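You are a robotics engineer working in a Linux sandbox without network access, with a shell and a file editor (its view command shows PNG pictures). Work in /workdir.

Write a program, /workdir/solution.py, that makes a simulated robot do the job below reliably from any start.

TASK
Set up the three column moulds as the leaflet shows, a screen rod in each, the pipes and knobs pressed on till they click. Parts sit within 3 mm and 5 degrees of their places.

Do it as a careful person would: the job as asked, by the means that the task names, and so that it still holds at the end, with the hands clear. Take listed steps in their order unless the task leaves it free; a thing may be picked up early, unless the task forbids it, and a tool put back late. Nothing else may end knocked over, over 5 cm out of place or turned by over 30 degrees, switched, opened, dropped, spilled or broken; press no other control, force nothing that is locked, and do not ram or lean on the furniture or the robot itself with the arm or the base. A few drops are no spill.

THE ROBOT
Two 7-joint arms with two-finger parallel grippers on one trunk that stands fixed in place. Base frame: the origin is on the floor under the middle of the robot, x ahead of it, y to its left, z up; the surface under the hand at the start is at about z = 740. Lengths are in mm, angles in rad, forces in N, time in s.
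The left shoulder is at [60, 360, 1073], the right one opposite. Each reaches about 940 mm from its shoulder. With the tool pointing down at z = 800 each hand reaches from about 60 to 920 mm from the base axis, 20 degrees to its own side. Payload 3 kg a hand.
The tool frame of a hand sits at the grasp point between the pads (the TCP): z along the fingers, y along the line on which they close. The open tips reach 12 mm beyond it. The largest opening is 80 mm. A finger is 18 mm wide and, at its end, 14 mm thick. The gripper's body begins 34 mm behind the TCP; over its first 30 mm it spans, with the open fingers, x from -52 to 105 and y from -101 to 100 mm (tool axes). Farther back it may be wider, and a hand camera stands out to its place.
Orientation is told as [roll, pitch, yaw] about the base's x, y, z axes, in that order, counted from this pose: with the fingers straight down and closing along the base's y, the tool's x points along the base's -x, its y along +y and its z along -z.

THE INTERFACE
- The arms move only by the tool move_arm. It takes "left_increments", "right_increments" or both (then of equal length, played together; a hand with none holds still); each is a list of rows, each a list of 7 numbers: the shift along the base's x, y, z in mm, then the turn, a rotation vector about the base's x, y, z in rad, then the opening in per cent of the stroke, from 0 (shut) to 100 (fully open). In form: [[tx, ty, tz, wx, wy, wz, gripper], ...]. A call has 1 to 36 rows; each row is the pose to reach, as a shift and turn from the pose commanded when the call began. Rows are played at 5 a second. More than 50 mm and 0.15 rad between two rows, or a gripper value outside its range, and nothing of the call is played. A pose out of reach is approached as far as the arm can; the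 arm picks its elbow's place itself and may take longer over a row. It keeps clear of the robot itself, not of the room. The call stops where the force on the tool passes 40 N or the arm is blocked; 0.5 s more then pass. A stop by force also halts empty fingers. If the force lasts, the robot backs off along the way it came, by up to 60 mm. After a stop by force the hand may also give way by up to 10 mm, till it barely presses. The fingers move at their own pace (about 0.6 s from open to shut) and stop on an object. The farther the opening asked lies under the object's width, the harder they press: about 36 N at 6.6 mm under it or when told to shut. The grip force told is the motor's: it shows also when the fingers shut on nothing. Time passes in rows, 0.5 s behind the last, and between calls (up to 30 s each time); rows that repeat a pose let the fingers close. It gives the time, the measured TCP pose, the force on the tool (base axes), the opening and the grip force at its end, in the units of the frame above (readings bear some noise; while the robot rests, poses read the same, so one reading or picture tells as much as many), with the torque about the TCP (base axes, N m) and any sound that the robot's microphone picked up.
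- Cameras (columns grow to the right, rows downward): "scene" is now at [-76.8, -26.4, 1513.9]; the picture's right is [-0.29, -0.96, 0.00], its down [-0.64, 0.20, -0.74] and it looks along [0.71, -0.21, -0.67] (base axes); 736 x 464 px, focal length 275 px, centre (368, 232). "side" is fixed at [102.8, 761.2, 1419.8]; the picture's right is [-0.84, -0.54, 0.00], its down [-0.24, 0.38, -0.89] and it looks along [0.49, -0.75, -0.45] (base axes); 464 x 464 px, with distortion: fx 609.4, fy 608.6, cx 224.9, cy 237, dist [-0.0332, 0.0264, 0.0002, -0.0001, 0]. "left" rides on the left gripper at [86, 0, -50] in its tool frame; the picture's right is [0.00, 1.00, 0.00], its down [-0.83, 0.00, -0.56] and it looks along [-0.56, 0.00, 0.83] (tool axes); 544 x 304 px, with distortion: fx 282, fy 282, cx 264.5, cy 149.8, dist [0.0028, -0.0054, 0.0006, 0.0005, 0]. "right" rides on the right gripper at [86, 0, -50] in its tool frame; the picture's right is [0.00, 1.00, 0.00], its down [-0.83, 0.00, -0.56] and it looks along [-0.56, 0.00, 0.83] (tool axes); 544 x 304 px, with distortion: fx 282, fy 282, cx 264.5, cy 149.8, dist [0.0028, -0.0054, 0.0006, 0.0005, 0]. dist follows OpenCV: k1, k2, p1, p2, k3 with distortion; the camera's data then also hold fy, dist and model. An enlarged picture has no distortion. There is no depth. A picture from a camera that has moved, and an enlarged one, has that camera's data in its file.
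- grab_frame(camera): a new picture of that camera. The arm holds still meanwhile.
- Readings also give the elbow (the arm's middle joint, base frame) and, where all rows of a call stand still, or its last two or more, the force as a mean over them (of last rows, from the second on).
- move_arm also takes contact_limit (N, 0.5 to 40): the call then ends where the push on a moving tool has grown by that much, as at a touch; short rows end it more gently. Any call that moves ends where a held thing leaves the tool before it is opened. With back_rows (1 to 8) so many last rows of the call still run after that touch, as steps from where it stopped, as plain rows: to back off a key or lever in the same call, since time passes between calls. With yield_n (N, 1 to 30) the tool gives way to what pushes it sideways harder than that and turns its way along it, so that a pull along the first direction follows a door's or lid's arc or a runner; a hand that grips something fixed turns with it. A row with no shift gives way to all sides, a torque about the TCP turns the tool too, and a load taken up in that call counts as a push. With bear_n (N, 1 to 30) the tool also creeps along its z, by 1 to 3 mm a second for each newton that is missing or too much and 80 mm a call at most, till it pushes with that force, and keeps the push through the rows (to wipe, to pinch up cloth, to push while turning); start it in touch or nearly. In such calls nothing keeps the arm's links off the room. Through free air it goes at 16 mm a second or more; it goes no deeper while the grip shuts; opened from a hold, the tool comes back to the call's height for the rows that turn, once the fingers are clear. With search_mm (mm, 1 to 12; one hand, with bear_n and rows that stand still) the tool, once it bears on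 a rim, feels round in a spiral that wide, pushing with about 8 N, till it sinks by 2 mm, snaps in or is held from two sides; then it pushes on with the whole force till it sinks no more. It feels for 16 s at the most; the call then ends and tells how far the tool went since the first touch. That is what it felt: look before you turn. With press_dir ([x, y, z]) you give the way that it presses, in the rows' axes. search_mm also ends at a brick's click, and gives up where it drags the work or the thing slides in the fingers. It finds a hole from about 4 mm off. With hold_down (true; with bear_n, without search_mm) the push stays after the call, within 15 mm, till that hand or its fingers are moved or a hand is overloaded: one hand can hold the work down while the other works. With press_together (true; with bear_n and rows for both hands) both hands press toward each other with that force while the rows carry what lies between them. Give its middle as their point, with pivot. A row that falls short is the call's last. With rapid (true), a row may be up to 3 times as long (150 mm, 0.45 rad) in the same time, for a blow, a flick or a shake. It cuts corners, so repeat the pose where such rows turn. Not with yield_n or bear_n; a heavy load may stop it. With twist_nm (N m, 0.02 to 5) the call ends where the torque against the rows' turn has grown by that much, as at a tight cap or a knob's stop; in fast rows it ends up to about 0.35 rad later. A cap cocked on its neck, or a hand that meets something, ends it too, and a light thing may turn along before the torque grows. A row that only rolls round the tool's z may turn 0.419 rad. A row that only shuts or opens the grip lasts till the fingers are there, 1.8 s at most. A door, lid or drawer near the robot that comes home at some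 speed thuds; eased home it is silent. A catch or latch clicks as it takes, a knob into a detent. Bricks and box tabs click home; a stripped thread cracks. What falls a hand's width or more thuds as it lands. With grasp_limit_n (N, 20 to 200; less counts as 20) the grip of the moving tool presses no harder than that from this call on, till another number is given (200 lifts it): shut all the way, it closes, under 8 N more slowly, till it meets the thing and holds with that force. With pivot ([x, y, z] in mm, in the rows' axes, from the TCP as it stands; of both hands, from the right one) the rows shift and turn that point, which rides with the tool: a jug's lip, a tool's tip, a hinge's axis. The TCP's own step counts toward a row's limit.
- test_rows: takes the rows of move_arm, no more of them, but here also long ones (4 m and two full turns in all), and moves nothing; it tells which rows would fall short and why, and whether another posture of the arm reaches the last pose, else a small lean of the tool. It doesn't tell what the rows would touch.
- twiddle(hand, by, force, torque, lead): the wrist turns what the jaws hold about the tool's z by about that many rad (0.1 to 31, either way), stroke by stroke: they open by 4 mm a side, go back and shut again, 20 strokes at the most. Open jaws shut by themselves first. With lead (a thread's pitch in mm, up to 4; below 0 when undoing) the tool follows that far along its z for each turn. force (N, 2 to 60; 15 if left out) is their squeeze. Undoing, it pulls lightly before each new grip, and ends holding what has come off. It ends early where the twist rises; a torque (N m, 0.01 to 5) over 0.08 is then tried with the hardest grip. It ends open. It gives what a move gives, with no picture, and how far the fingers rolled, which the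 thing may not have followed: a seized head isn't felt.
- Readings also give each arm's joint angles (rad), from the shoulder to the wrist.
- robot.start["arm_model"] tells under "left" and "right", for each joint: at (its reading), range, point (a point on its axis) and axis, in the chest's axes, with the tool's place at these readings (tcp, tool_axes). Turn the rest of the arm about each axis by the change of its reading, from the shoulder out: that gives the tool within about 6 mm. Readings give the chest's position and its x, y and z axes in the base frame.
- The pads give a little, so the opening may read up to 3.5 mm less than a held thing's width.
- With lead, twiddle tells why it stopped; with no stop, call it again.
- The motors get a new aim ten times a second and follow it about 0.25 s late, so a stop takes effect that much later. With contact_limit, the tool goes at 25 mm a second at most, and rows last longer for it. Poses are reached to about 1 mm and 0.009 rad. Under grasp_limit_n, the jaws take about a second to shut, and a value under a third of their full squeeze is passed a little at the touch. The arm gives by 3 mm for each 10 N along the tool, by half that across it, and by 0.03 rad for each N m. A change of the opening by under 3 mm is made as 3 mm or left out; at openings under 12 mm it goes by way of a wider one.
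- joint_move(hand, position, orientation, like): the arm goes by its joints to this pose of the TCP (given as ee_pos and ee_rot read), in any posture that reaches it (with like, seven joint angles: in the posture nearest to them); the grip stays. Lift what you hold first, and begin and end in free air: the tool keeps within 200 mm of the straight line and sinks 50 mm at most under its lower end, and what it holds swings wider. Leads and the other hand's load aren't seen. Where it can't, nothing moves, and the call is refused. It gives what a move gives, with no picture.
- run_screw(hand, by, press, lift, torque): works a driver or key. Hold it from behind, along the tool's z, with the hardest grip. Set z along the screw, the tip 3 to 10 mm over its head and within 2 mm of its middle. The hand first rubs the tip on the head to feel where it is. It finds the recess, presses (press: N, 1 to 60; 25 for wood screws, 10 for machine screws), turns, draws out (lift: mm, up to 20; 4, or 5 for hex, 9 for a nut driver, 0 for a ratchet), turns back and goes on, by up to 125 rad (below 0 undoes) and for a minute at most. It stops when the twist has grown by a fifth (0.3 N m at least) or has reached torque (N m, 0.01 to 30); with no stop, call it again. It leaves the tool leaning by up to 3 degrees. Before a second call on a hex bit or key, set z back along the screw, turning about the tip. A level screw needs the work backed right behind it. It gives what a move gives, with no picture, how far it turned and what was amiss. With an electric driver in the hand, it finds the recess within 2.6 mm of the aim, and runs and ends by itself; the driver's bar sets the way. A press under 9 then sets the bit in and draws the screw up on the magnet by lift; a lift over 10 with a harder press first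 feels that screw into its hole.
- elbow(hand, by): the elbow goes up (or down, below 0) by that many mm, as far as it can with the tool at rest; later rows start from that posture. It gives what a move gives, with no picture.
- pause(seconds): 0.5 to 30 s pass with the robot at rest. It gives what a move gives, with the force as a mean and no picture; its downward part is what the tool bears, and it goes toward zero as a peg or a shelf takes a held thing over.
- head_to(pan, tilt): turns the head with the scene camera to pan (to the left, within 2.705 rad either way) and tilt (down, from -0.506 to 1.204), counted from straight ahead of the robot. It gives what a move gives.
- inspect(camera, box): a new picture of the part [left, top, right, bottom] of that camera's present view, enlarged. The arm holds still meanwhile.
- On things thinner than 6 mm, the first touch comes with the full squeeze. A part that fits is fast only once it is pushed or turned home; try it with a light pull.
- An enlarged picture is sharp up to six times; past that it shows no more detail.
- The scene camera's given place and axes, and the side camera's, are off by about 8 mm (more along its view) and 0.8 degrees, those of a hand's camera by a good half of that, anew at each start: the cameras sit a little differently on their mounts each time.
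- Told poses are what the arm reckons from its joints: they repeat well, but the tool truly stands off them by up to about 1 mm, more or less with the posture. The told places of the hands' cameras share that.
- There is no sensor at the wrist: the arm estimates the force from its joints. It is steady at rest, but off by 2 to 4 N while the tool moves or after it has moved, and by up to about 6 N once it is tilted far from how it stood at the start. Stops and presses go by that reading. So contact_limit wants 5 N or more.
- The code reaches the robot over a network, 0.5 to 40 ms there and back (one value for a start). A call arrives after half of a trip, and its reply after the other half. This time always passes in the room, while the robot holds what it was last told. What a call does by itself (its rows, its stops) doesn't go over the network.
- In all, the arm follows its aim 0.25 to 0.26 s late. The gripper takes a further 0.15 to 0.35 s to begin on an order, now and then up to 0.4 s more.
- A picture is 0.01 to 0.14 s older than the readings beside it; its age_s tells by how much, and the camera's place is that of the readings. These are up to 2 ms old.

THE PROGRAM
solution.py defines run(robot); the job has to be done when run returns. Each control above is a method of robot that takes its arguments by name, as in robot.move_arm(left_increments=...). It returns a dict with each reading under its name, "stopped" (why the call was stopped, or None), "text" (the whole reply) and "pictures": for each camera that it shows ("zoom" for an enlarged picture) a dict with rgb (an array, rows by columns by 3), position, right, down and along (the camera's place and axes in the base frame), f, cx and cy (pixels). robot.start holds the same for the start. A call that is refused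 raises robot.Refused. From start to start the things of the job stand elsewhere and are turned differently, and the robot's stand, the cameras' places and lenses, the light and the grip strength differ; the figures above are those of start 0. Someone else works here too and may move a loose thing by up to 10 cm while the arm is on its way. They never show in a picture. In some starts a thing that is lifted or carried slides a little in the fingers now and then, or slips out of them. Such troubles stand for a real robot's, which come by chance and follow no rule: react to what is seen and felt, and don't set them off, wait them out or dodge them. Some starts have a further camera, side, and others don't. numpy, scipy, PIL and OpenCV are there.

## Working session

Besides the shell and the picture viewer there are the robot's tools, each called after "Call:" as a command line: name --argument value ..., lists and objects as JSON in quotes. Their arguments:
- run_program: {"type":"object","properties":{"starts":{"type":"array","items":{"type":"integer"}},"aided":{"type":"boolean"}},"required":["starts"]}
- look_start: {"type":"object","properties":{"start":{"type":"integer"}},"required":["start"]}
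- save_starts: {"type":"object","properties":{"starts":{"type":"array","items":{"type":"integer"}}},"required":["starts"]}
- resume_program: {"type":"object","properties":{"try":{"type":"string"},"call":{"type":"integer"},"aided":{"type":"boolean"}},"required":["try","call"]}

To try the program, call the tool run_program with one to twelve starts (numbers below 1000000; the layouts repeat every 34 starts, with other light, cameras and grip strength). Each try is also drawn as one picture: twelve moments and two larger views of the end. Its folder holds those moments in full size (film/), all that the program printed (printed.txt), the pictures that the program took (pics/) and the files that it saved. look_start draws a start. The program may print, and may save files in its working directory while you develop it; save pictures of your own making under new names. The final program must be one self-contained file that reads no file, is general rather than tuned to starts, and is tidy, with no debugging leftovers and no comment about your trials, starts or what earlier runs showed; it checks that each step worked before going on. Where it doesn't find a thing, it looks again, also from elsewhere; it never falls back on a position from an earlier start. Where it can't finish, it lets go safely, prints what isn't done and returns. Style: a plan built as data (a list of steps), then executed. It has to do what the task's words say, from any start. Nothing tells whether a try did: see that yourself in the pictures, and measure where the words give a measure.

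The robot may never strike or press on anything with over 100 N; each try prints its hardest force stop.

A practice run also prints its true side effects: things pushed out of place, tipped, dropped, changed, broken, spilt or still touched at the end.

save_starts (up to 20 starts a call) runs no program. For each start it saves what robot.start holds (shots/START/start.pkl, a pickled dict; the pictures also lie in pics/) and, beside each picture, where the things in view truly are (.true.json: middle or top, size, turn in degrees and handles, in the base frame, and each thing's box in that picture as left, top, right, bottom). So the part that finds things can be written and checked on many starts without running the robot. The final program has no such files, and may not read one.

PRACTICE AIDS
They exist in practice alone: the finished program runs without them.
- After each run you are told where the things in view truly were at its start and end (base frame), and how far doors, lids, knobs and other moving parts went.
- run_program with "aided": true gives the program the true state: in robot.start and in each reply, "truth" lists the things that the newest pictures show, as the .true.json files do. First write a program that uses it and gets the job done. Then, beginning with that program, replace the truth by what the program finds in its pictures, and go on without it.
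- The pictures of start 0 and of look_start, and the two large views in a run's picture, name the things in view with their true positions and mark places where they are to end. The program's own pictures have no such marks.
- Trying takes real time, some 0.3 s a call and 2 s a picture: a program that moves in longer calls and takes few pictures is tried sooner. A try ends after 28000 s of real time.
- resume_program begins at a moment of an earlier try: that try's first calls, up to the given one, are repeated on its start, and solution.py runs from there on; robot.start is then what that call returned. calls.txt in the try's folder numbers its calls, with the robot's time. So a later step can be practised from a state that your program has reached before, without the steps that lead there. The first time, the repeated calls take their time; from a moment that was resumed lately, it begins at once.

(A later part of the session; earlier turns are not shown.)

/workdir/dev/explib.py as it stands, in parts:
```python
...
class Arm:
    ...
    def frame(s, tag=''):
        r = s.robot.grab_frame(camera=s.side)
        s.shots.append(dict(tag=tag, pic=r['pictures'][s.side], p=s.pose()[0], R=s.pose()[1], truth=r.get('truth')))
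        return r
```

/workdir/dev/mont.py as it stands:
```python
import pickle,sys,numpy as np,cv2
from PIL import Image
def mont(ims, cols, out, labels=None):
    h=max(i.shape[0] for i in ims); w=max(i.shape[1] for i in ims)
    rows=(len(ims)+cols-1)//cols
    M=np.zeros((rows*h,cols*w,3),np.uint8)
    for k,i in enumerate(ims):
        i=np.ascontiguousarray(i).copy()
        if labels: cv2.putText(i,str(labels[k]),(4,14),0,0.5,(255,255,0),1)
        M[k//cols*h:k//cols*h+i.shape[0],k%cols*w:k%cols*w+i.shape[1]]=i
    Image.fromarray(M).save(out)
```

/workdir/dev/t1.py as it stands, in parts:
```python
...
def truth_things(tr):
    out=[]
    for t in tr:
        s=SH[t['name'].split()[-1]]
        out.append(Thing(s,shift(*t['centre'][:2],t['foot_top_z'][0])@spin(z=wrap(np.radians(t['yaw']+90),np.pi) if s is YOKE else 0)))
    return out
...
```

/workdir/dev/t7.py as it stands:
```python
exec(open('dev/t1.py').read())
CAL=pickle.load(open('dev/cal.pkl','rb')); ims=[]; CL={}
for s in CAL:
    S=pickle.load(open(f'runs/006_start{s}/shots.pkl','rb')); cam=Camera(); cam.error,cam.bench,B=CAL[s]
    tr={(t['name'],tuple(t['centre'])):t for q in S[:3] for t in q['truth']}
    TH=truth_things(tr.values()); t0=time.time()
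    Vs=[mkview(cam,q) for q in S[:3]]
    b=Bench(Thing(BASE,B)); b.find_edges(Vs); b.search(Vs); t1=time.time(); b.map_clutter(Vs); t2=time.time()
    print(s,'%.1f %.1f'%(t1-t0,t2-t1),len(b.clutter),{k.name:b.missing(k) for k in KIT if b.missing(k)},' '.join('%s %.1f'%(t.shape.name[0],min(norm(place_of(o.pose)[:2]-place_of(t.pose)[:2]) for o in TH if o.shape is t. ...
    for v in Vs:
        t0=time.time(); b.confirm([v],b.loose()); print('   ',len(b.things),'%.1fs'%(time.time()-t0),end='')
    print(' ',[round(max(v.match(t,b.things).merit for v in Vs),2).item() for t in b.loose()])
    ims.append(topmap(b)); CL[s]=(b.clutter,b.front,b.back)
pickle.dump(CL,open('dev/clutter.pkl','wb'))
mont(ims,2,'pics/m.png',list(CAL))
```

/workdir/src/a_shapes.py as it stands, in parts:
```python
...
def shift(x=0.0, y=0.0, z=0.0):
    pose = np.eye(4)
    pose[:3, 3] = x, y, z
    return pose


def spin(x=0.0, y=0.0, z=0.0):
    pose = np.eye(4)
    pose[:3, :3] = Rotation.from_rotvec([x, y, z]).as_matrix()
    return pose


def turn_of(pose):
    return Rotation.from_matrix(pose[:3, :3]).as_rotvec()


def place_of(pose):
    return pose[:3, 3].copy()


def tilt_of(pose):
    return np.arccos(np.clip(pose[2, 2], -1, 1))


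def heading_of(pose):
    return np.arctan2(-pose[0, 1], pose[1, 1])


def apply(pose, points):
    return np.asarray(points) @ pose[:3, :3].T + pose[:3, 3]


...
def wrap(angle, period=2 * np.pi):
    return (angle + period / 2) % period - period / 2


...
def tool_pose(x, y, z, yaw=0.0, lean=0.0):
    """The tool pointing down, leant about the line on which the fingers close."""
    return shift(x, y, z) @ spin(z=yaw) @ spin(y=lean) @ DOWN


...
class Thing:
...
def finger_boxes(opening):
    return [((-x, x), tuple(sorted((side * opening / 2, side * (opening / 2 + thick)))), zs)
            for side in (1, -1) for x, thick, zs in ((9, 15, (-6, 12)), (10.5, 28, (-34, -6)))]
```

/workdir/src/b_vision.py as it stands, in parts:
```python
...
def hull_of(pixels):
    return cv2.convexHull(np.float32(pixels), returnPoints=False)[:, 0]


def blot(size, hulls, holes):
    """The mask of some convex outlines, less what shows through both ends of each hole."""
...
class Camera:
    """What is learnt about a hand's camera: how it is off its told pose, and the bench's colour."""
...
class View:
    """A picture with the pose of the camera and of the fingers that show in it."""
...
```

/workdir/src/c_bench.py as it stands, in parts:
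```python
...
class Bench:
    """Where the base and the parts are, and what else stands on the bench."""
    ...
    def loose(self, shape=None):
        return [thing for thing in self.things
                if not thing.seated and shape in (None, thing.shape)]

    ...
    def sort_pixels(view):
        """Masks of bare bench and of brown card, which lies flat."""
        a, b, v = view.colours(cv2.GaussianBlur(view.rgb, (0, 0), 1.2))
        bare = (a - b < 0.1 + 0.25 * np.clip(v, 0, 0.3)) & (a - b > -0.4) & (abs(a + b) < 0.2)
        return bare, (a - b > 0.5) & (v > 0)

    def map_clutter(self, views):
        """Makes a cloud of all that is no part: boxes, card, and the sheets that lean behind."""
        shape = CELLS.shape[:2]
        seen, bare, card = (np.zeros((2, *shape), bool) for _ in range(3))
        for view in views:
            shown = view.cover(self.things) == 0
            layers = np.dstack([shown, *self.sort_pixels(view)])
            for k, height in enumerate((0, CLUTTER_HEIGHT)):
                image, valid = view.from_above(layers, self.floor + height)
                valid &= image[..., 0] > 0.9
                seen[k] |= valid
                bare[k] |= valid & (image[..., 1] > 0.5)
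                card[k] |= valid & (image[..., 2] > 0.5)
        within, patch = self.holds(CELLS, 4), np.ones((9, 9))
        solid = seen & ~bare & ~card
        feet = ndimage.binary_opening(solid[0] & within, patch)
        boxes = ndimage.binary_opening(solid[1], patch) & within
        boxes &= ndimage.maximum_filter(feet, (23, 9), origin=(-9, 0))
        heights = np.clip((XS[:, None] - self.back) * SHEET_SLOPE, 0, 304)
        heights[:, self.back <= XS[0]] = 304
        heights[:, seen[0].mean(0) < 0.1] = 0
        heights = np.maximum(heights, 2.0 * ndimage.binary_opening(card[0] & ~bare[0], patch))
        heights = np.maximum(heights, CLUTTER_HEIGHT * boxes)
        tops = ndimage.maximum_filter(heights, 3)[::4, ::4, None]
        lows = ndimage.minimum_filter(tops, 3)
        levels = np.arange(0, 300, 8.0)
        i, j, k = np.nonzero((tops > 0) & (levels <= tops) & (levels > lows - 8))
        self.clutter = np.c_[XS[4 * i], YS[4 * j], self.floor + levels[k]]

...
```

View /workdir/pics/m.png

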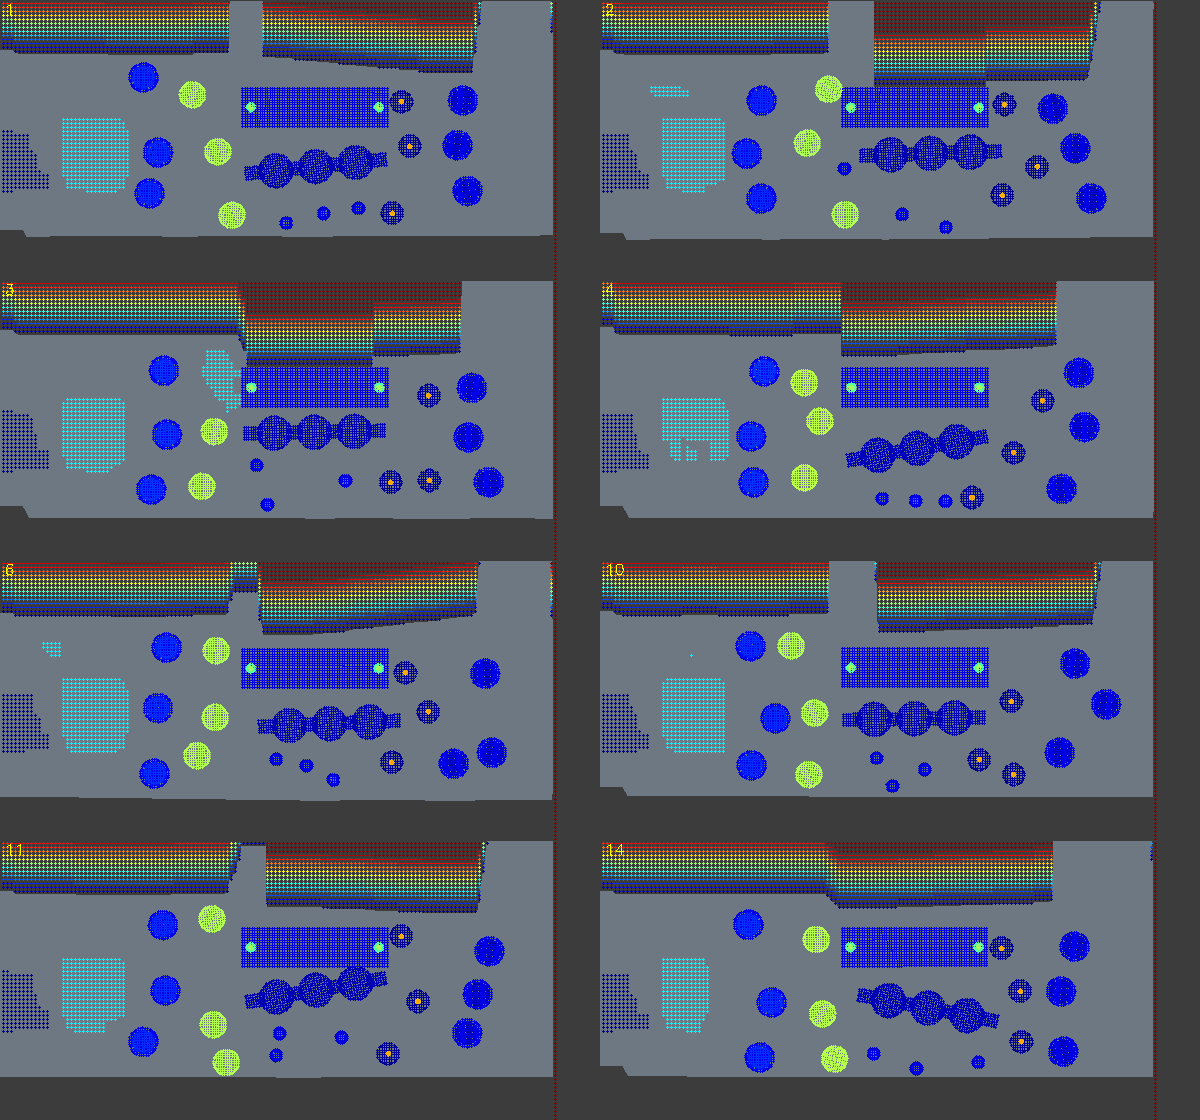

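```bash
cd /workdir; python - <<'E'
s=open('src/c_bench.py').read()
s=s.replace("(a - b < 0.1 + 0.25 * np.clip(v, 0, 0.3))","(a - b < 0.07 + 0.3 * np.clip(v, 0, 0.3))")
s=s.replace("""        boxes &= ndimage.maximum_filter(feet, (23, 9), origin=(-9, 0))
""","""        boxes &= ndimage.maximum_filter(feet, (23, 9), origin=(-9, 0))
        labels, count = ndimage.label(boxes)
        cells = [np.argwhere(labels == label + 1)[:, ::-1] for label in range(count)]
        boxes = blot(shape, [some[hull_of(some)] for some in cells if len(some) > 400], ())
""")
open('src/c_bench.py','w').write(s)
E
cat > src/d_arm.py <<'E'

# ---------------------------------------------------------------- the arms

class Trouble(Exception):
    """A step went wrong; the bench is looked at again and the step is tried anew."""


class Stuck(Exception):
    """The job cannot go on."""


CAMERA_PLACE = (86.1, 0.0, -50.3)
WIDEST = 80.0
ROW_SHIFT, ROW_TURN = 45.0, 0.13
# The hand's body, a block on its side and its camera, as boxes in the tool frame.
BODY = [((-25, 25), (-104, 104), (-64, -34)), ((-35, 35), (-104, 104), (-100, -64)),
        ((-56, -25), (-20, 20), (-85, -47)), ((25, 113), (-20, 20), (-88, -46))]
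FLANGE, WRIST_OFFSET, STRETCH, LINK_RADIUS, YAW_MIDDLE, YAW_PLAY = 207, 88, 719.4, 56, 0.76, 2.68
ROOMY, FAR = 18.0, 30.0


def box_gap(points, boxes):
    """The least distance from points to boxes, told up to FAR."""
    low, high = np.moveaxis(np.array(boxes, float), -1, 0)
    points = points[((points > low.min(0) - FAR) & (points < high.max(0) + FAR)).all(1)][:, None]
    outside = np.maximum(np.maximum(low - points, points - high), 0)
    return np.sqrt((outside ** 2).sum(-1).min(initial=FAR ** 2))


def line_gap(points, start, end):
    way, points = end - start, points - start
    along = np.clip(points @ way / (way @ way), 0, 1)
    return np.sqrt(((points - along[:, None] * way) ** 2).sum(1).min(initial=1e6))


def unit(vector):
    return vector / norm(vector)


class Arm:
    """One arm with its hand and camera, and the part that it holds."""

    def __init__(self, robot, side):
        self.robot, self.side, self.reply = robot, side, robot.start
        self.sign = 1 if side == "left" else -1
        self.shoulder = np.add(robot.start["chest position"], (60, 360 * self.sign, 0))
        self.camera, self.wide = Camera(), robot.start["pictures"][side]
        self.bias = np.zeros(3)
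        self.bias = self.wide["position"] - apply(self.pose(), CAMERA_PLACE)
        self.aim, self.opening = self.pose(), WIDEST
        self.load = self.held = self.hold = None

    def reading(self, name):
        return np.array(self.reply[f"{self.side}_{name}"], float)

    def pose(self):
        roll, pitch, yaw = self.reading("ee_rot")
        place = shift(*self.reading("ee_pos") + self.bias)
        return place @ spin(z=yaw) @ spin(y=pitch) @ spin(x=roll) @ DOWN

    def grips(self, hold):
        return hold.width - 5 < self.reading("gripper_width") < hold.width + 3

    # -- where the arm can be

    def wrist(self, tool):
        along = tool[:3, 2]
        flange = tool[:3, 3] - FLANGE * along
        out = flange - self.shoulder
        return flange - WRIST_OFFSET * unit(out - along * (out @ along))

    def yaw(self, tool):
        """The hand's heading, and how far that is from the middle of the last joint's range."""
        x, y, _ = tool[:3, 3] - self.shoulder
        middle = np.arctan2(y, x) - self.sign * YAW_MIDDLE
        off = wrap(heading_of(tool) - middle)
        return middle + off, abs(off)

    def slack(self, tool):
        """How much farther than this pose the arm could stretch; below zero if out of reach."""
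        return STRETCH - norm(self.wrist(tool) - self.shoulder)

    def clearance(self, tool, opening, cloud, floor):
        """The least distance from hand, wrist and forearm to a cloud; zero if on the bench."""
        boxes = BODY + finger_boxes(opening)
        low, high = np.moveaxis(np.array(boxes, float), -1, 0)
        lowest = tool[2, 3] + np.minimum(low * tool[2, :3], high * tool[2, :3]).sum(1)
        wrist = self.wrist(tool)
        if lowest.min() < floor + 2 or min(*lowest[:len(BODY)], wrist[2] - 60) < floor + 5:
            return 0.0
        back = unit(self.shoulder - wrist)
        across = 75 * unit(np.cross(back, tool[:3, 2]))
        flange = apply(tool, (0, 0, -FLANGE))
        links = [(apply(tool, (0, 0, -150)), flange), (wrist - across, wrist + across),
                 (wrist, wrist + 150 * back)]
        high_up = cloud[cloud[:, 2] > min(wrist[2], links[0][0][2]) - LINK_RADIUS - FAR - 20]
        return min(box_gap(apply(inv(tool), cloud), boxes),
                   *(line_gap(high_up, *link) - LINK_RADIUS for link in links))

    def sweep(self, start, end, bow=0.0):
        """Poses from one to another, turning the way that the last joint allows."""
        ends = []
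        for pose in (start, end):
            yaw = self.yaw(pose)[0]
            ends.append(np.r_[place_of(pose), yaw, turn_of(spin(z=-yaw) @ pose @ DOWN)])
        way = ends[1] - ends[0]
        rows = max((norm(way[:3]) + np.pi * bow) / ROW_SHIFT, norm(way[3:]) / ROW_TURN)
        poses = []
        for share in np.linspace(0, 1, int(rows) + 2):
            now = ends[0] + share * way
            now[:2] += bow * np.sin(np.pi * share) * unit(self.shoulder[:2] - now[:2])
            poses.append(shift(*now[:3]) @ spin(z=now[3]) @ spin(*now[4:]) @ DOWN)
        return poses

    def passes(self, tool, opening, cloud, floor):
        if self.slack(tool) < 1:
            return False
        if self.load:
            part, own = tool @ self.held, self.load.shape.cloud
            if (apply(part, own)[:, 2].min() < floor + ROOMY
                    or box_gap(apply(inv(part), cloud), [np.c_[own.min(0), own.max(0)]]) < ROOMY):
                return False
        return self.clearance(tool, opening, cloud, floor) > ROOMY

    def route(self, goal, opening, cloud, floor):
        """The lowest way up, across and down to a goal that keeps clear of a cloud."""
        start = self.aim
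        ways = product(range(0, 330, 25), (0, 80, 160))
        for rise, bow in sorted(ways, key=sum):
            level = max(start[2, 3], goal[2, 3]) + rise
            ends = [shift(z=level - pose[2, 3]) @ pose for pose in (start, goal)]
            across = self.sweep(*ends, bow)
            if all(self.passes(pose, opening, cloud, floor) for pose in across):
                return self.sweep(start, ends[0])[1:] + across + self.sweep(ends[1], goal)
        return None

    # -- moving

    def play(self, poses, **options):
        """Moves through poses; tells why the move was stopped, if it was."""
        while poses:
            rows = []
            for pose in poses[:36]:
                turn = turn_of(pose @ inv(self.aim))
                if rows and norm(turn) > 2.6:
                    break
                row = np.r_[place_of(pose) - place_of(self.aim), turn, 100 * self.opening / WIDEST]
                rows.append(row.tolist())
            self.reply = self.robot.move_arm(**{f"{self.side}_increments": rows}, **options)
            if self.reply["stopped"]:
                self.aim = self.pose()
                return self.reply["stopped"]
            self.aim, poses = poses[len(rows) - 1], poses[len(rows):]
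        return None

    def check_load(self):
        if self.load and not self.grips(self.hold):
            raise Trouble(f"the {self.load.shape.name} left the fingers")

    def follow(self, poses):
        stopped = self.play(poses + poses[-1:])
        self.check_load()
        if stopped:
            raise Trouble(f"the {self.side} arm was stopped on its way")

    def go(self, goal):
        self.follow(self.sweep(self.aim, goal)[1:])

    def nudge(self, goal):
        """Moves by what the readings tell to be missing to a goal."""
        now = self.pose()
        turned = spin(*turn_of(goal @ inv(now))) @ shift(*-place_of(self.aim)) @ self.aim
        self.go(shift(*place_of(self.aim) + place_of(goal) - place_of(now)) @ turned)

    def travel(self, goal, bench, opening=None):
        cloud, floor = (bench.cloud(), bench.floor) if bench else (np.zeros((0, 3)), BENCH)
        self.opening = self.opening if opening is None else opening
        poses = self.route(goal, max(self.opening, self.reading("gripper_width")), cloud, floor)
        if poses is None:
            raise Trouble(f"no clear way for the {self.side} arm")
        self.follow(poses)
        if norm(place_of(self.pose()) - place_of(goal)) > 2:
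            self.nudge(goal)
        error = inv(goal) @ self.pose()
        if norm(place_of(error)) > 5 or norm(turn_of(error)) > 0.04:
            raise Trouble(f"the {self.side} arm fell short of its goal")

    def lower(self, depth, limit=7.0):
        """Goes straight down till it is there or touches something; tells if it got there."""
        goal, rest, stop = shift(z=-depth) @ self.aim, self.reading("force"), np.inf
        for _ in range(5):
            count = int(abs(self.aim[2, 3] - goal[2, 3]) / 5) + 1
            steps = np.linspace(self.aim[2, 3] - goal[2, 3], 0, count + 1)[1:]
            stopped = self.play([shift(z=step) @ goal for step in steps], contact_limit=limit)
            self.check_load()
            if not stopped:
                return True
            height = self.aim[2, 3]
            self.aim = shift(z=height - goal[2, 3]) @ goal
            if norm(self.reading("force") - rest) > 4 or height > stop - 1.5:
                break
            stop = height
        return False

    def press(self, force):
        """Bears straight down; tells whether something snapped home."""
        self.play([self.aim] * 8, bear_n=force, press_dir=[0, 0, -1])
        self.aim = shift(z=self.pose()[2, 3] - self.aim[2, 3]) @ self.aim
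        return self.heard("snap", "click")

    def heard(self, *sounds):
        lines = [line for line in self.reply["text"].splitlines() if line.startswith("heard")]
        return any(sound in line for line in lines for sound in sounds)

    def set_opening(self, opening):
        self.opening = min(opening, WIDEST)
        self.play([self.aim] * 3)

    # -- looking

    def look(self, points=None):
        """Takes a picture, enlarged round some points if they are given."""
        tool, width = self.pose(), self.reading("gripper_width")
        if points is None:
            picture = self.robot.grab_frame(camera=self.side)["pictures"][self.side]
            return View(self.camera, picture, tool, width)
        mount = shift(*CAMERA_PLACE) @ spin(y=-0.596) @ spin(z=np.pi / 2) @ self.camera.error
        local = apply(inv(tool @ mount), points)
        pixels = self.wide["f"] * local[:, :2] / np.maximum(local[:, 2:], 2.0)
        pixels += self.wide["cx"], self.wide["cy"]
        size = np.array(self.wide["rgb"].shape[1::-1])
        half = size / 2 * np.clip((np.ptp(np.clip(pixels, 0, size), axis=0) + 24) / size,
                                  1 / 6, 1).max()
        middle = (np.clip(pixels.min(0), 0, size) + np.clip(pixels.max(0), 0, size)) / 2
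        middle = np.clip(middle, half, size - half)
        box = [int(round(edge)) for edge in (*middle - half, *middle + half)]
        picture = self.robot.inspect(camera=self.side, box=box)["pictures"]["zoom"]
        return View(self.camera, picture, tool, width)

E
cat > src/e_plan.py <<'E'

# ---------------------------------------------------------------- choosing grasps

# One carry: the part, taken at `source` by an arm whose tool has the pose `grip` in the part's
# frame, and brought to `goal`, which is either its place or a free spot on the bench.
Leg = namedtuple("Leg", "cost arm thing hold grip source goal final")
LEANS = (0.0, 0.17, -0.17, 0.32, -0.32, 0.47, -0.47, 0.62, -0.62, 0.72, -0.72)
LEAN_COST, LEAST_GAP = 40.0, 3.0


def grip_of(hold, lean):
    """The tool's pose in a standing part's frame."""
    tips = 12 * np.cos(lean) + 9 * abs(np.sin(lean))
    middle = shift(0, hold.y, hold.low + tips) @ spin(z=hold.yaw)
    return middle @ tool_pose(np.sign(lean) * hold.short, 0, 0, lean=lean)


def opening_of(hold):
    return min(hold.width + 2 * hold.gap, WIDEST)


def cheapest(legs):
    return min(filter(None, legs), key=lambda leg: leg.cost, default=None)


class Planner:
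    """Finds the next carry that brings a part to its place, or nearer to it."""

    def __init__(self, bench, arms):
        self.bench, self.arms = bench, arms

    def stance(self, arm, shape, pose, hold, grip, cloud):
        """The cost of the best way to hold a part at a pose, and the pose turned to suit it."""
        best, near = None, None
        for turn in shape.turns:
            turned = pose @ spin(z=turn)
            tool = turned @ grip
            slack, off = arm.slack(tool), arm.yaw(tool)[1]
            outward = arm.yaw(tool)[0] - np.arctan2(*(tool[:3, 3] - arm.shoulder)[1::-1])
            cost = 0.4 * max(25 - slack, 0) + 2 * abs(outward)
            if slack < 2 or off > YAW_PLAY or (best and cost > best[0]):
                continue
            if near is None:
                near = cloud[norm(cloud[:, :2] - pose[:2, 3], axis=1) < 400]
            gap = arm.clearance(tool, opening_of(hold), near, self.bench.floor)
            cost += 0.08 * max(FAR - gap, 0) ** 2 / 2
            if gap > LEAST_GAP and (best is None or cost < best[0]):
                best = cost, turned
        return best

    def direct(self, thing, pose, seat, without=()):
        """The best carry from a pose on the bench straight to the part's place."""
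        cloud, best = self.bench.cloud((thing, *without)), None
        holds = [hold for hold in thing.shape.holds if hold.final]
        for lean, arm, hold in product(LEANS[:-2], self.arms, holds):
            cost = LEAN_COST * abs(lean) + 3 * holds.index(hold)
            if best and cost > best.cost:
                continue
            grip = grip_of(hold, lean)
            if not any(arm.slack(seat @ spin(z=turn) @ grip) > 2 for turn in ROUND[::3]):
                continue
            take = self.stance(arm, thing.shape, pose, hold, grip, cloud)
            put = take and self.stance(arm, thing.shape, seat, hold, grip, cloud)
            if put:
                leg = Leg(cost + take[0] + put[0], arm, thing, hold, grip, take[1], put[1], True)
                best = cheapest([best, leg])
        return best

    def takes(self, thing, without=()):
        """The ways to pick a part up at all, the best first."""
        cloud, legs = self.bench.cloud((thing, *without)), []
        for lean, arm, hold in product(LEANS, self.arms, thing.shape.holds):
            grip = grip_of(hold, lean)
            take = self.stance(arm, thing.shape, thing.pose, hold, grip, cloud)
            if take:
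                cost = take[0] + LEAN_COST * abs(lean) + hold.short + 5 * self.arms.index(arm)
                legs.append(Leg(cost, arm, thing, hold, grip, take[1], None, False))
        return sorted(legs, key=lambda leg: leg.cost)

    def spots(self, thing, cloud):
        """Free poses on the bench for a part, the near and roomy ones first."""
        bench, found = self.bench, []
        foot = thing.shape.cloud[::max(1, len(thing.shape.cloud) // 80)] * (1, 1, 0)
        others = cKDTree(cloud[:, :2])
        for x, y in product(XS[::15], YS[::15]):
            pose = shift(x, y, bench.floor) @ spin(z=heading_of(bench.base.pose))
            points = apply(pose, foot)
            if bench.holds(points, 25).all():
                room = others.query(points[:, :2], distance_upper_bound=80)[0].min()
                if room > 20:
                    way = norm(place_of(pose) - place_of(thing.pose))
                    found.append((0.1 * way - min(room, 70), pose))
        return [pose for _, pose in sorted(found, key=lambda pair: pair[0])]

    def relay(self, thing, takes, worth):
        """The best carry to a free spot, given what it costs to go on from each spot."""
        cloud, legs, onward = self.bench.cloud([thing]), [], {}
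        spots = self.spots(thing, cloud)
        for take in takes[:6]:
            for k, spot in enumerate(spots):
                put = self.stance(take.arm, thing.shape, spot, take.hold, take.grip, cloud)
                if put and k not in onward and len(onward) < 40:
                    onward[k] = worth(spot)
                if put and onward.get(k) is not None:
                    way = norm(place_of(spot) - place_of(thing.pose))
                    cost = take.cost + put[0] + onward[k] + 0.03 * way
                    legs.append(take._replace(cost=cost, goal=put[1]))
                if len(legs) >= 8:
                    break
            if legs:
                break
        return cheapest(legs)

    def next_leg(self, shape, seat):
        parts = self.bench.loose(shape)
        best = cheapest(self.direct(part, part.pose, seat) for part in parts)
        if best:
            return best
        for part in parts:
            def onward(spot):
                leg = self.direct(part, spot, seat)
                return leg and leg.cost

            best = self.relay(part, self.takes(part), onward)
            if best:
                return best
        return self.clear_way(parts)

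    def clear_way(self, parts):
        """A carry that takes another loose part out of the way of one of these."""
        for part in parts:
            def distance(pose):
                return norm(place_of(pose) - place_of(part.pose))

            near = [other for other in self.bench.loose()
                    if other is not part and distance(other.pose) < 260]
            near.sort(key=lambda other: distance(other.pose))
            for blockers in [[other] for other in near] + [near]:
                if not self.takes(part, blockers):
                    continue
                for other in blockers:
                    leg = self.relay(other, self.takes(other),
                                     lambda spot: 0.0 if distance(spot) > 260 else None)
                    if leg:
                        return leg
        return None

E
cat > dev/t9.py <<'E'
exec(open('dev/t1.py').read())
import json
CL=pickle.load(open('dev/clutter.pkl','rb'))
class FakeRobot: pass
def load(s):
    r=FakeRobot(); r.start=pickle.load(open(f'shots/{s}/start.pkl','rb'))
    tr={}
    for f in glob.glob(f'shots/{s}/pics/*.true.json'):
        for t in json.load(open(f))['things']: tr[(t['name'],tuple(t['centre']))]=t
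    b=Bench(Thing(BASE,shift(824.5,-310,740))); b.things+=truth_things(tr.values())
    b.clutter,b.front,b.back=CL[s if s in CL and s!=3 else 10]
    return b,[Arm(r,'right'),Arm(r,'left')]
Z={BUNG:8,PIPE:30,YOKE:90,ROD:42,LID:132,KNOB:172}
if __name__=='__main__':
  for s in map(int,sys.argv[1:]):
    b,arms=load(s); P=Planner(b,arms); out=''; t0=time.time()
    for sh in Z:
        out+=' |'+sh.name
        for y in ([0] if sh is YOKE else SOCKETS):
            seat=b.base.pose@shift(0,y,Z[sh])
            for _ in range(5):
                leg=P.next_leg(sh,seat)
                if leg is None: out+=' NONE %s'%[place_of(t.pose)[:2] for t in b.loose(sh)]; b.loose(sh) and b.things.remove(b.loose(sh)[0]); break
                lean=tilt_of(leg.grip@DOWN); cl=b.cloud([leg.thing])
                g=[leg.arm.clearance(p@leg.grip,opening_of(leg.hold),cl,740) for p in (leg.source,leg.goal)]
                out+=' %s%s%.0f/%.0f,%.0f'%('' if leg.final else '[%s %s>%s]'%(leg.arm.side[0],leg.thing.shape.name,place_of(leg.goal)[:2].astype(int)),'F' if leg.hold.width==56 and sh is BUNG else '',np.degrees(lean),*g)+('s' if leg.hold.short else '')
                leg.thing.pose=leg.goal
                if leg.final: leg.thing.seated=True; break
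    print(s,'%.0fs'%(time.time()-t0),out)
E
python dev/t7.py >/dev/null; python dev/t9.py 0 1 2 3 4 5 6 7 8 9 & python dev/t9.py 10 11 12 13 14 15 16 17 18 19; wait
```

```text
0 19s  |bung 10/20,7 27/6,13 NONE [array([885.,  38.])] |pipe 0/30,30 0/30,28 10/26,30 |yoke [r knob>[630 -70]]0/27,30 [r knob>[750 -70]]0/26,30 [r knob>[630 -10]]0/30,28 [r rod>[ 690 -670]]0/30,30 [r rod>[ 630 -700]]0/30,21 |rod 0/30,8 0/28,8 0/22,8 |lid 0/30,5 0/30,5 18/30,9 |knob 0/30,18 0/28,18 0/30,18
1 22s  |bung 18/21,10 10/20,13 [r pipe>[630 -40]]18/30,30 NONE [array([884.,  32.])] |pipe 0/30,30 0/29,28 0/30,28 |yoke [r knob>[630 -40]]0/27,30 [r knob>[720 -40]]0/14,30 [r knob>[780 -40]]0/30,22 [r rod>[ 720 -670]]0/30,30 [r rod>[ 630 -700]]0/30,22 |rod 0/25,8 0/28,8 0/22,8 |lid 0/30,5 0/30,5 18/30,9 |knob 0/30,18 0/15,18 0/30,18
2 16s  |bung 27/24,12 10/7,13 [r pipe>[ 660 -220]]0/30,27 27/7,12 |pipe 0/27,30 0/30,24 10/17,29 |yoke [r knob>[ 600 -100]]0/30,30 [r knob>[690 -70]]0/27,29 [r rod>[ 630 -580]]0/30,30 [r knob>[600 -10]]0/30,30 [r rod>[780 -70]]0/25,30 |rod 0/30,8 0/30,8 0/30,8 |lid 0/28,5 0/30,5 10/30,7 |knob 0/30,18 0/30,18 0/30,18
3 25s  |bung 10/11,7 0/8,13 [l bung>[ 630 -280]]36/15,26 10/28,7 |pipe 0/30,30 0/30,28 10/21,30 |yoke [r knob>[630 -70]]0/27,30 [r knob>[690 -40]]0/29,30 [r knob>[630 -10]]0/30,22 [r rod>[780 -40]]0/30,30 [r rod>[ 840 -550]]0/30,30 |rod 0/30,8 0/30,8 10/30,8 |lid 0/30,5 0/28,5 10/30,7 |knob 0/30,18 0/30,18 0/29,18
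4 22s  |bung 10/10,6 0/8,13 [r pipe>[ 660 -700]]10/20,30 [l bung>[720 -40]]36/11,8 10/12,7 |pipe 0/30,30 0/30,28 10/30,30 |yoke [r knob>[600 -70]]0/29,30 [r knob>[690 -40]]10/10,30 [r knob>[600  20]]0/30,29 [r rod>[ 720 -580]]0/30,30 [r rod>[ 660 -670]]0/30,30 |rod 0/27,8 0/30,8 0/30,8 |lid 0/30,5 0/30,5 27/30,11 |knob 0/30,18 0/29,18 0/30,18
5 20s  |bung 18/12,10 10/18,13 [r pipe>[ 630 -460]]0/28,30 27/7,13 |pipe 0/30,30 0/30,28 10/28,26 |yoke [r knob>[630 -70]]0/20,30 [r knob>[750 -70]]0/30,30 [r knob>[630 -10]]0/27,28 [r rod>[ 780 -670]]0/26,30 [r rod>[ 630 -700]]0/30,22 |rod 0/30,8 0/22,8 0/28,8 |lid 0/30,5 0/30,5 18/30,9 |knob 0/30,18 0/28,18 0/30,18
6 20s  |bung 27/11,13 [l bung>[630  20]]10/20,4 0/11,13 [r pipe>[ 630 -160]]18/23,30 NONE [array([866., -14.])] |pipe 0/30,30 0/30,28 0/30,28 |yoke [r knob>[ 600 -100]]0/21,30 [r knob>[690 -70]]0/30,30 [r knob>[600 -10]]0/30,30 [r rod>[ 720 -610]]0/30,30 [r rod>[780 -70]]0/30,30 |rod 0/30,8 0/30,8 0/30,8 |lid 0/27,5 0/30,5 10/30,7 |knob 0/30,18 0/30,18 0/30,18
7 19s  |bung 18/28,10 10/3,13 [r pipe>[ 660 -250]]0/30,30 27/18,13 |pipe 0/30,30 0/30,28 0/30,28 |yoke [r knob>[630 -70]]10/11,30 [r knob>[690 -40]]0/27,30 [r rod>[ 630 -550]]0/30,30 [r knob>[630 -10]]0/30,22 [r rod>[ 780 -580]]0/30,30 |rod 0/30,8 0/30,8 0/30,8 |lid 0/30,5 0/30,5 27/30,11 |knob 0/30,18 0/30,18 0/29,18
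8 22s  |bung 10/10,7 0/6,13 [r pipe>[ 630 -520]]0/30,15 18/5,10 |pipe 0/30,30 0/15,28 10/23,30 |yoke [r knob>[630 -40]]0/20,30 [r knob>[720 -40]]0/14,30 [r rod>[ 630 -700]]0/30,22 [r knob>[780 -70]]0/30,29 [r rod>[720  20]]0/30,30 |rod 0/30,8 0/30,8 0/22,8 |lid 0/30,5 0/30,5 10/30,7 |knob 0/30,18 0/29,18 0/30,18
9 31s  |bung 10/4,7 [l bung>[630  20]]0/9,10 0/10,13 [l bung>[ 630 -160]]18/12,11 18/26,10 |pipe 0/30,30 0/29,28 0/30,28 |yoke [r knob>[630 -70]]0/26,30 [r knob>[720 -40]]0/27,30 [r knob>[630 -10]]0/30,27 [r rod>[ 780 -670]]0/30,30 [r rod>[ 690 -670]]0/30,24 |rod 0/30,8 0/24,8 0/30,8 |lid 0/30,5 0/30,5 10/30,7 |knob 0/30,18 0/29,18 0/30,18
10 26s  |bung 10/20,7 10/4,13 [r pipe>[ 660 -160]]27/30,21 [l bung>[690 -40]]36/11,15 27/17,12 |pipe 0/30,30 0/30,28 0/30,28 |yoke [r knob>[630 -40]]0/27,30 [r knob>[720 -40]]0/30,30 [r knob>[ 780 -580]]0/30,22 [r rod>[ 630 -670]]0/30,30 [r rod>[ 840 -550]]0/30,30 |rod 0/30,8 0/30,8 10/30,8 |lid 0/30,5 10/27,7 18/30,9 |knob 0/30,18 0/30,18 0/30,18
11 28s  |bung 10/21,7 0/23,13 [l bung>[630  20]]41/8,24 27/16,13 |pipe 0/30,30 0/30,28 18/20,30 |yoke [r knob>[630 -70]]0/30,30 [r knob>[690 -40]]0/26,30 [r knob>[630 -10]]0/30,22 [r rod>[ 780 -580]]0/30,30 [r rod>[ 630 -700]]0/24,22 |rod 0/30,8 0/30,8 0/22,8 |lid 0/30,5 0/30,5 18/29,9 |knob 0/30,18 0/24,18 0/30,18
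12 28s  |bung 10/30,7 10/6,13 [r pipe>[ 660 -250]]10/30,30 [l bung>[630  20]]18/12,15 10/21,7 |pipe 0/30,30 0/30,28 0/30,28 |yoke [r knob>[630 -70]]0/30,30 [r knob>[690 -40]]0/30,30 [r knob>[840 -40]]27/25,27 [r rod>[ 630 -700]]0/30,22 [r rod>[780 -70]]0/26,30 |rod 0/30,8 0/29,8 0/22,8 |lid 0/30,5 0/30,5 18/30,9 |knob 0/30,18 0/30,18 27/27,18
13 27s  |bung 10/24,7 10/19,13 [l bung>[630 -10]]27/5,23 10/28,7 |pipe 0/30,30 0/30,28 0/27,28 |yoke [r knob>[630 -40]]0/25,27 [r knob>[ 630 -580]]0/30,29 [r rod>[720 -40]]0/30,30 [r rod>[ 720 -670]]0/30,30 [r knob>[630  20]]0/29,8 |rod 0/30,8 0/30,8 0/30,8 |lid 0/30,5 0/29,5 18/30,9 |knob 0/30,18 0/30,18 10/20,18
14 26s  |bung 10/22,7 0/18,13 [l bung>[630  20]]36/18,23 10/29,7 |pipe 0/30,30 0/30,28 10/26,28 |yoke [r knob>[630 -70]]0/30,30 [r knob>[720 -70]]0/30,30 [r knob>[ 690 -670]]0/30,29 [r rod>[ 750 -670]]0/30,30 [r rod>[ 630 -700]]0/27,21 |rod 0/30,8 0/24,8 0/22,8 |lid 0/30,5 0/27,5 10/30,7 |knob 0/30,18 0/30,18 0/30,18
15 27s  |bung 10/28,7 0/18,13 [l bung>[630 -10]]18/15,30 10/29,7 |pipe 0/30,30 0/30,28 18/30,23 |yoke [r knob>[630 -70]]0/30,30 [r knob>[690 -40]]0/30,30 [r knob>[630 -10]]0/30,22 [r rod>[ 750 -580]]0/26,30 [r rod>[ 660 -670]]0/24,30 |rod 0/30,8 0/30,8 0/30,8 |lid 0/30,5 0/30,5 10/30,7 |knob 0/30,18 0/30,18 0/29,18
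16 20s  |bung 10/9,7 0/9,13 [r pipe>[ 660 -190]]0/30,30 [l bung>[750 -40]]41/7,8 18/4,10 |pipe 0/30,30 0/30,28 0/30,28 |yoke [r knob>[660 -70]]0/30,30 [r knob>[720 -40]]0/29,30 [r knob>[630 -10]]0/30,27 [r rod>[ 720 -670]]0/30,30 [r rod>[ 630 -700]]0/30,22 |rod 0/28,8 0/22,8 10/30,8 |lid 0/30,5 0/30,5 18/30,9 |knob 0/27,18 0/29,18 0/30,18
17 25s  |bung 10/30,7 0/8,13 [l bung>[630 -10]]10/4,29 10/24,7 |pipe 0/30,30 0/30,28 0/25,28 |yoke [r knob>[630 -70]]0/30,30 [r knob>[ 630 -610]]0/21,30 [r knob>[720 -70]]0/30,30 [r rod>[ 690 -640]]0/30,30 [r rod>[ 630 -670]]0/30,27 |rod 0/26,8 0/30,8 10/30,8 |lid 0/30,5 10/27,7 27/30,11 |knob 0/30,18 0/30,18 0/30,18
18 21s  |bung 10/25,7 0/15,13 10/9,7 |pipe 0/30,30 0/30,28 18/23,30 |yoke [r knob>[630 -40]]0/30,30 [r knob>[720 -10]]0/30,26 [r knob>[ 630 -550]]0/19,14 [r rod>[ 750 -670]]0/30,30 [r rod>[ 630 -700]]0/30,21 |rod 0/24,8 0/22,8 18/30,8 |lid 0/30,5 0/30,5 10/30,7 |knob 0/30,18 0/30,18 0/26,18
19 25s  |bung 18/29,10 0/9,13 [r pipe>[ 660 -520]]0/30,25 [l bung>[630  20]]36/5,24 10/22,7 |pipe 0/30,30 0/30,28 0/25,28 |yoke [r knob>[630 -70]]0/25,30 [r knob>[720 -70]]0/25,30 [r rod>[ 660 -670]]0/30,30 [r knob>[630 -10]]0/30,27 [r rod>[ 810 -580]]0/30,30 |rod 0/30,8 0/30,8 0/28,8 |lid 0/30,5 0/30,5 18/30,9 |knob 0/30,18 0/28,18 0/30,18
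```

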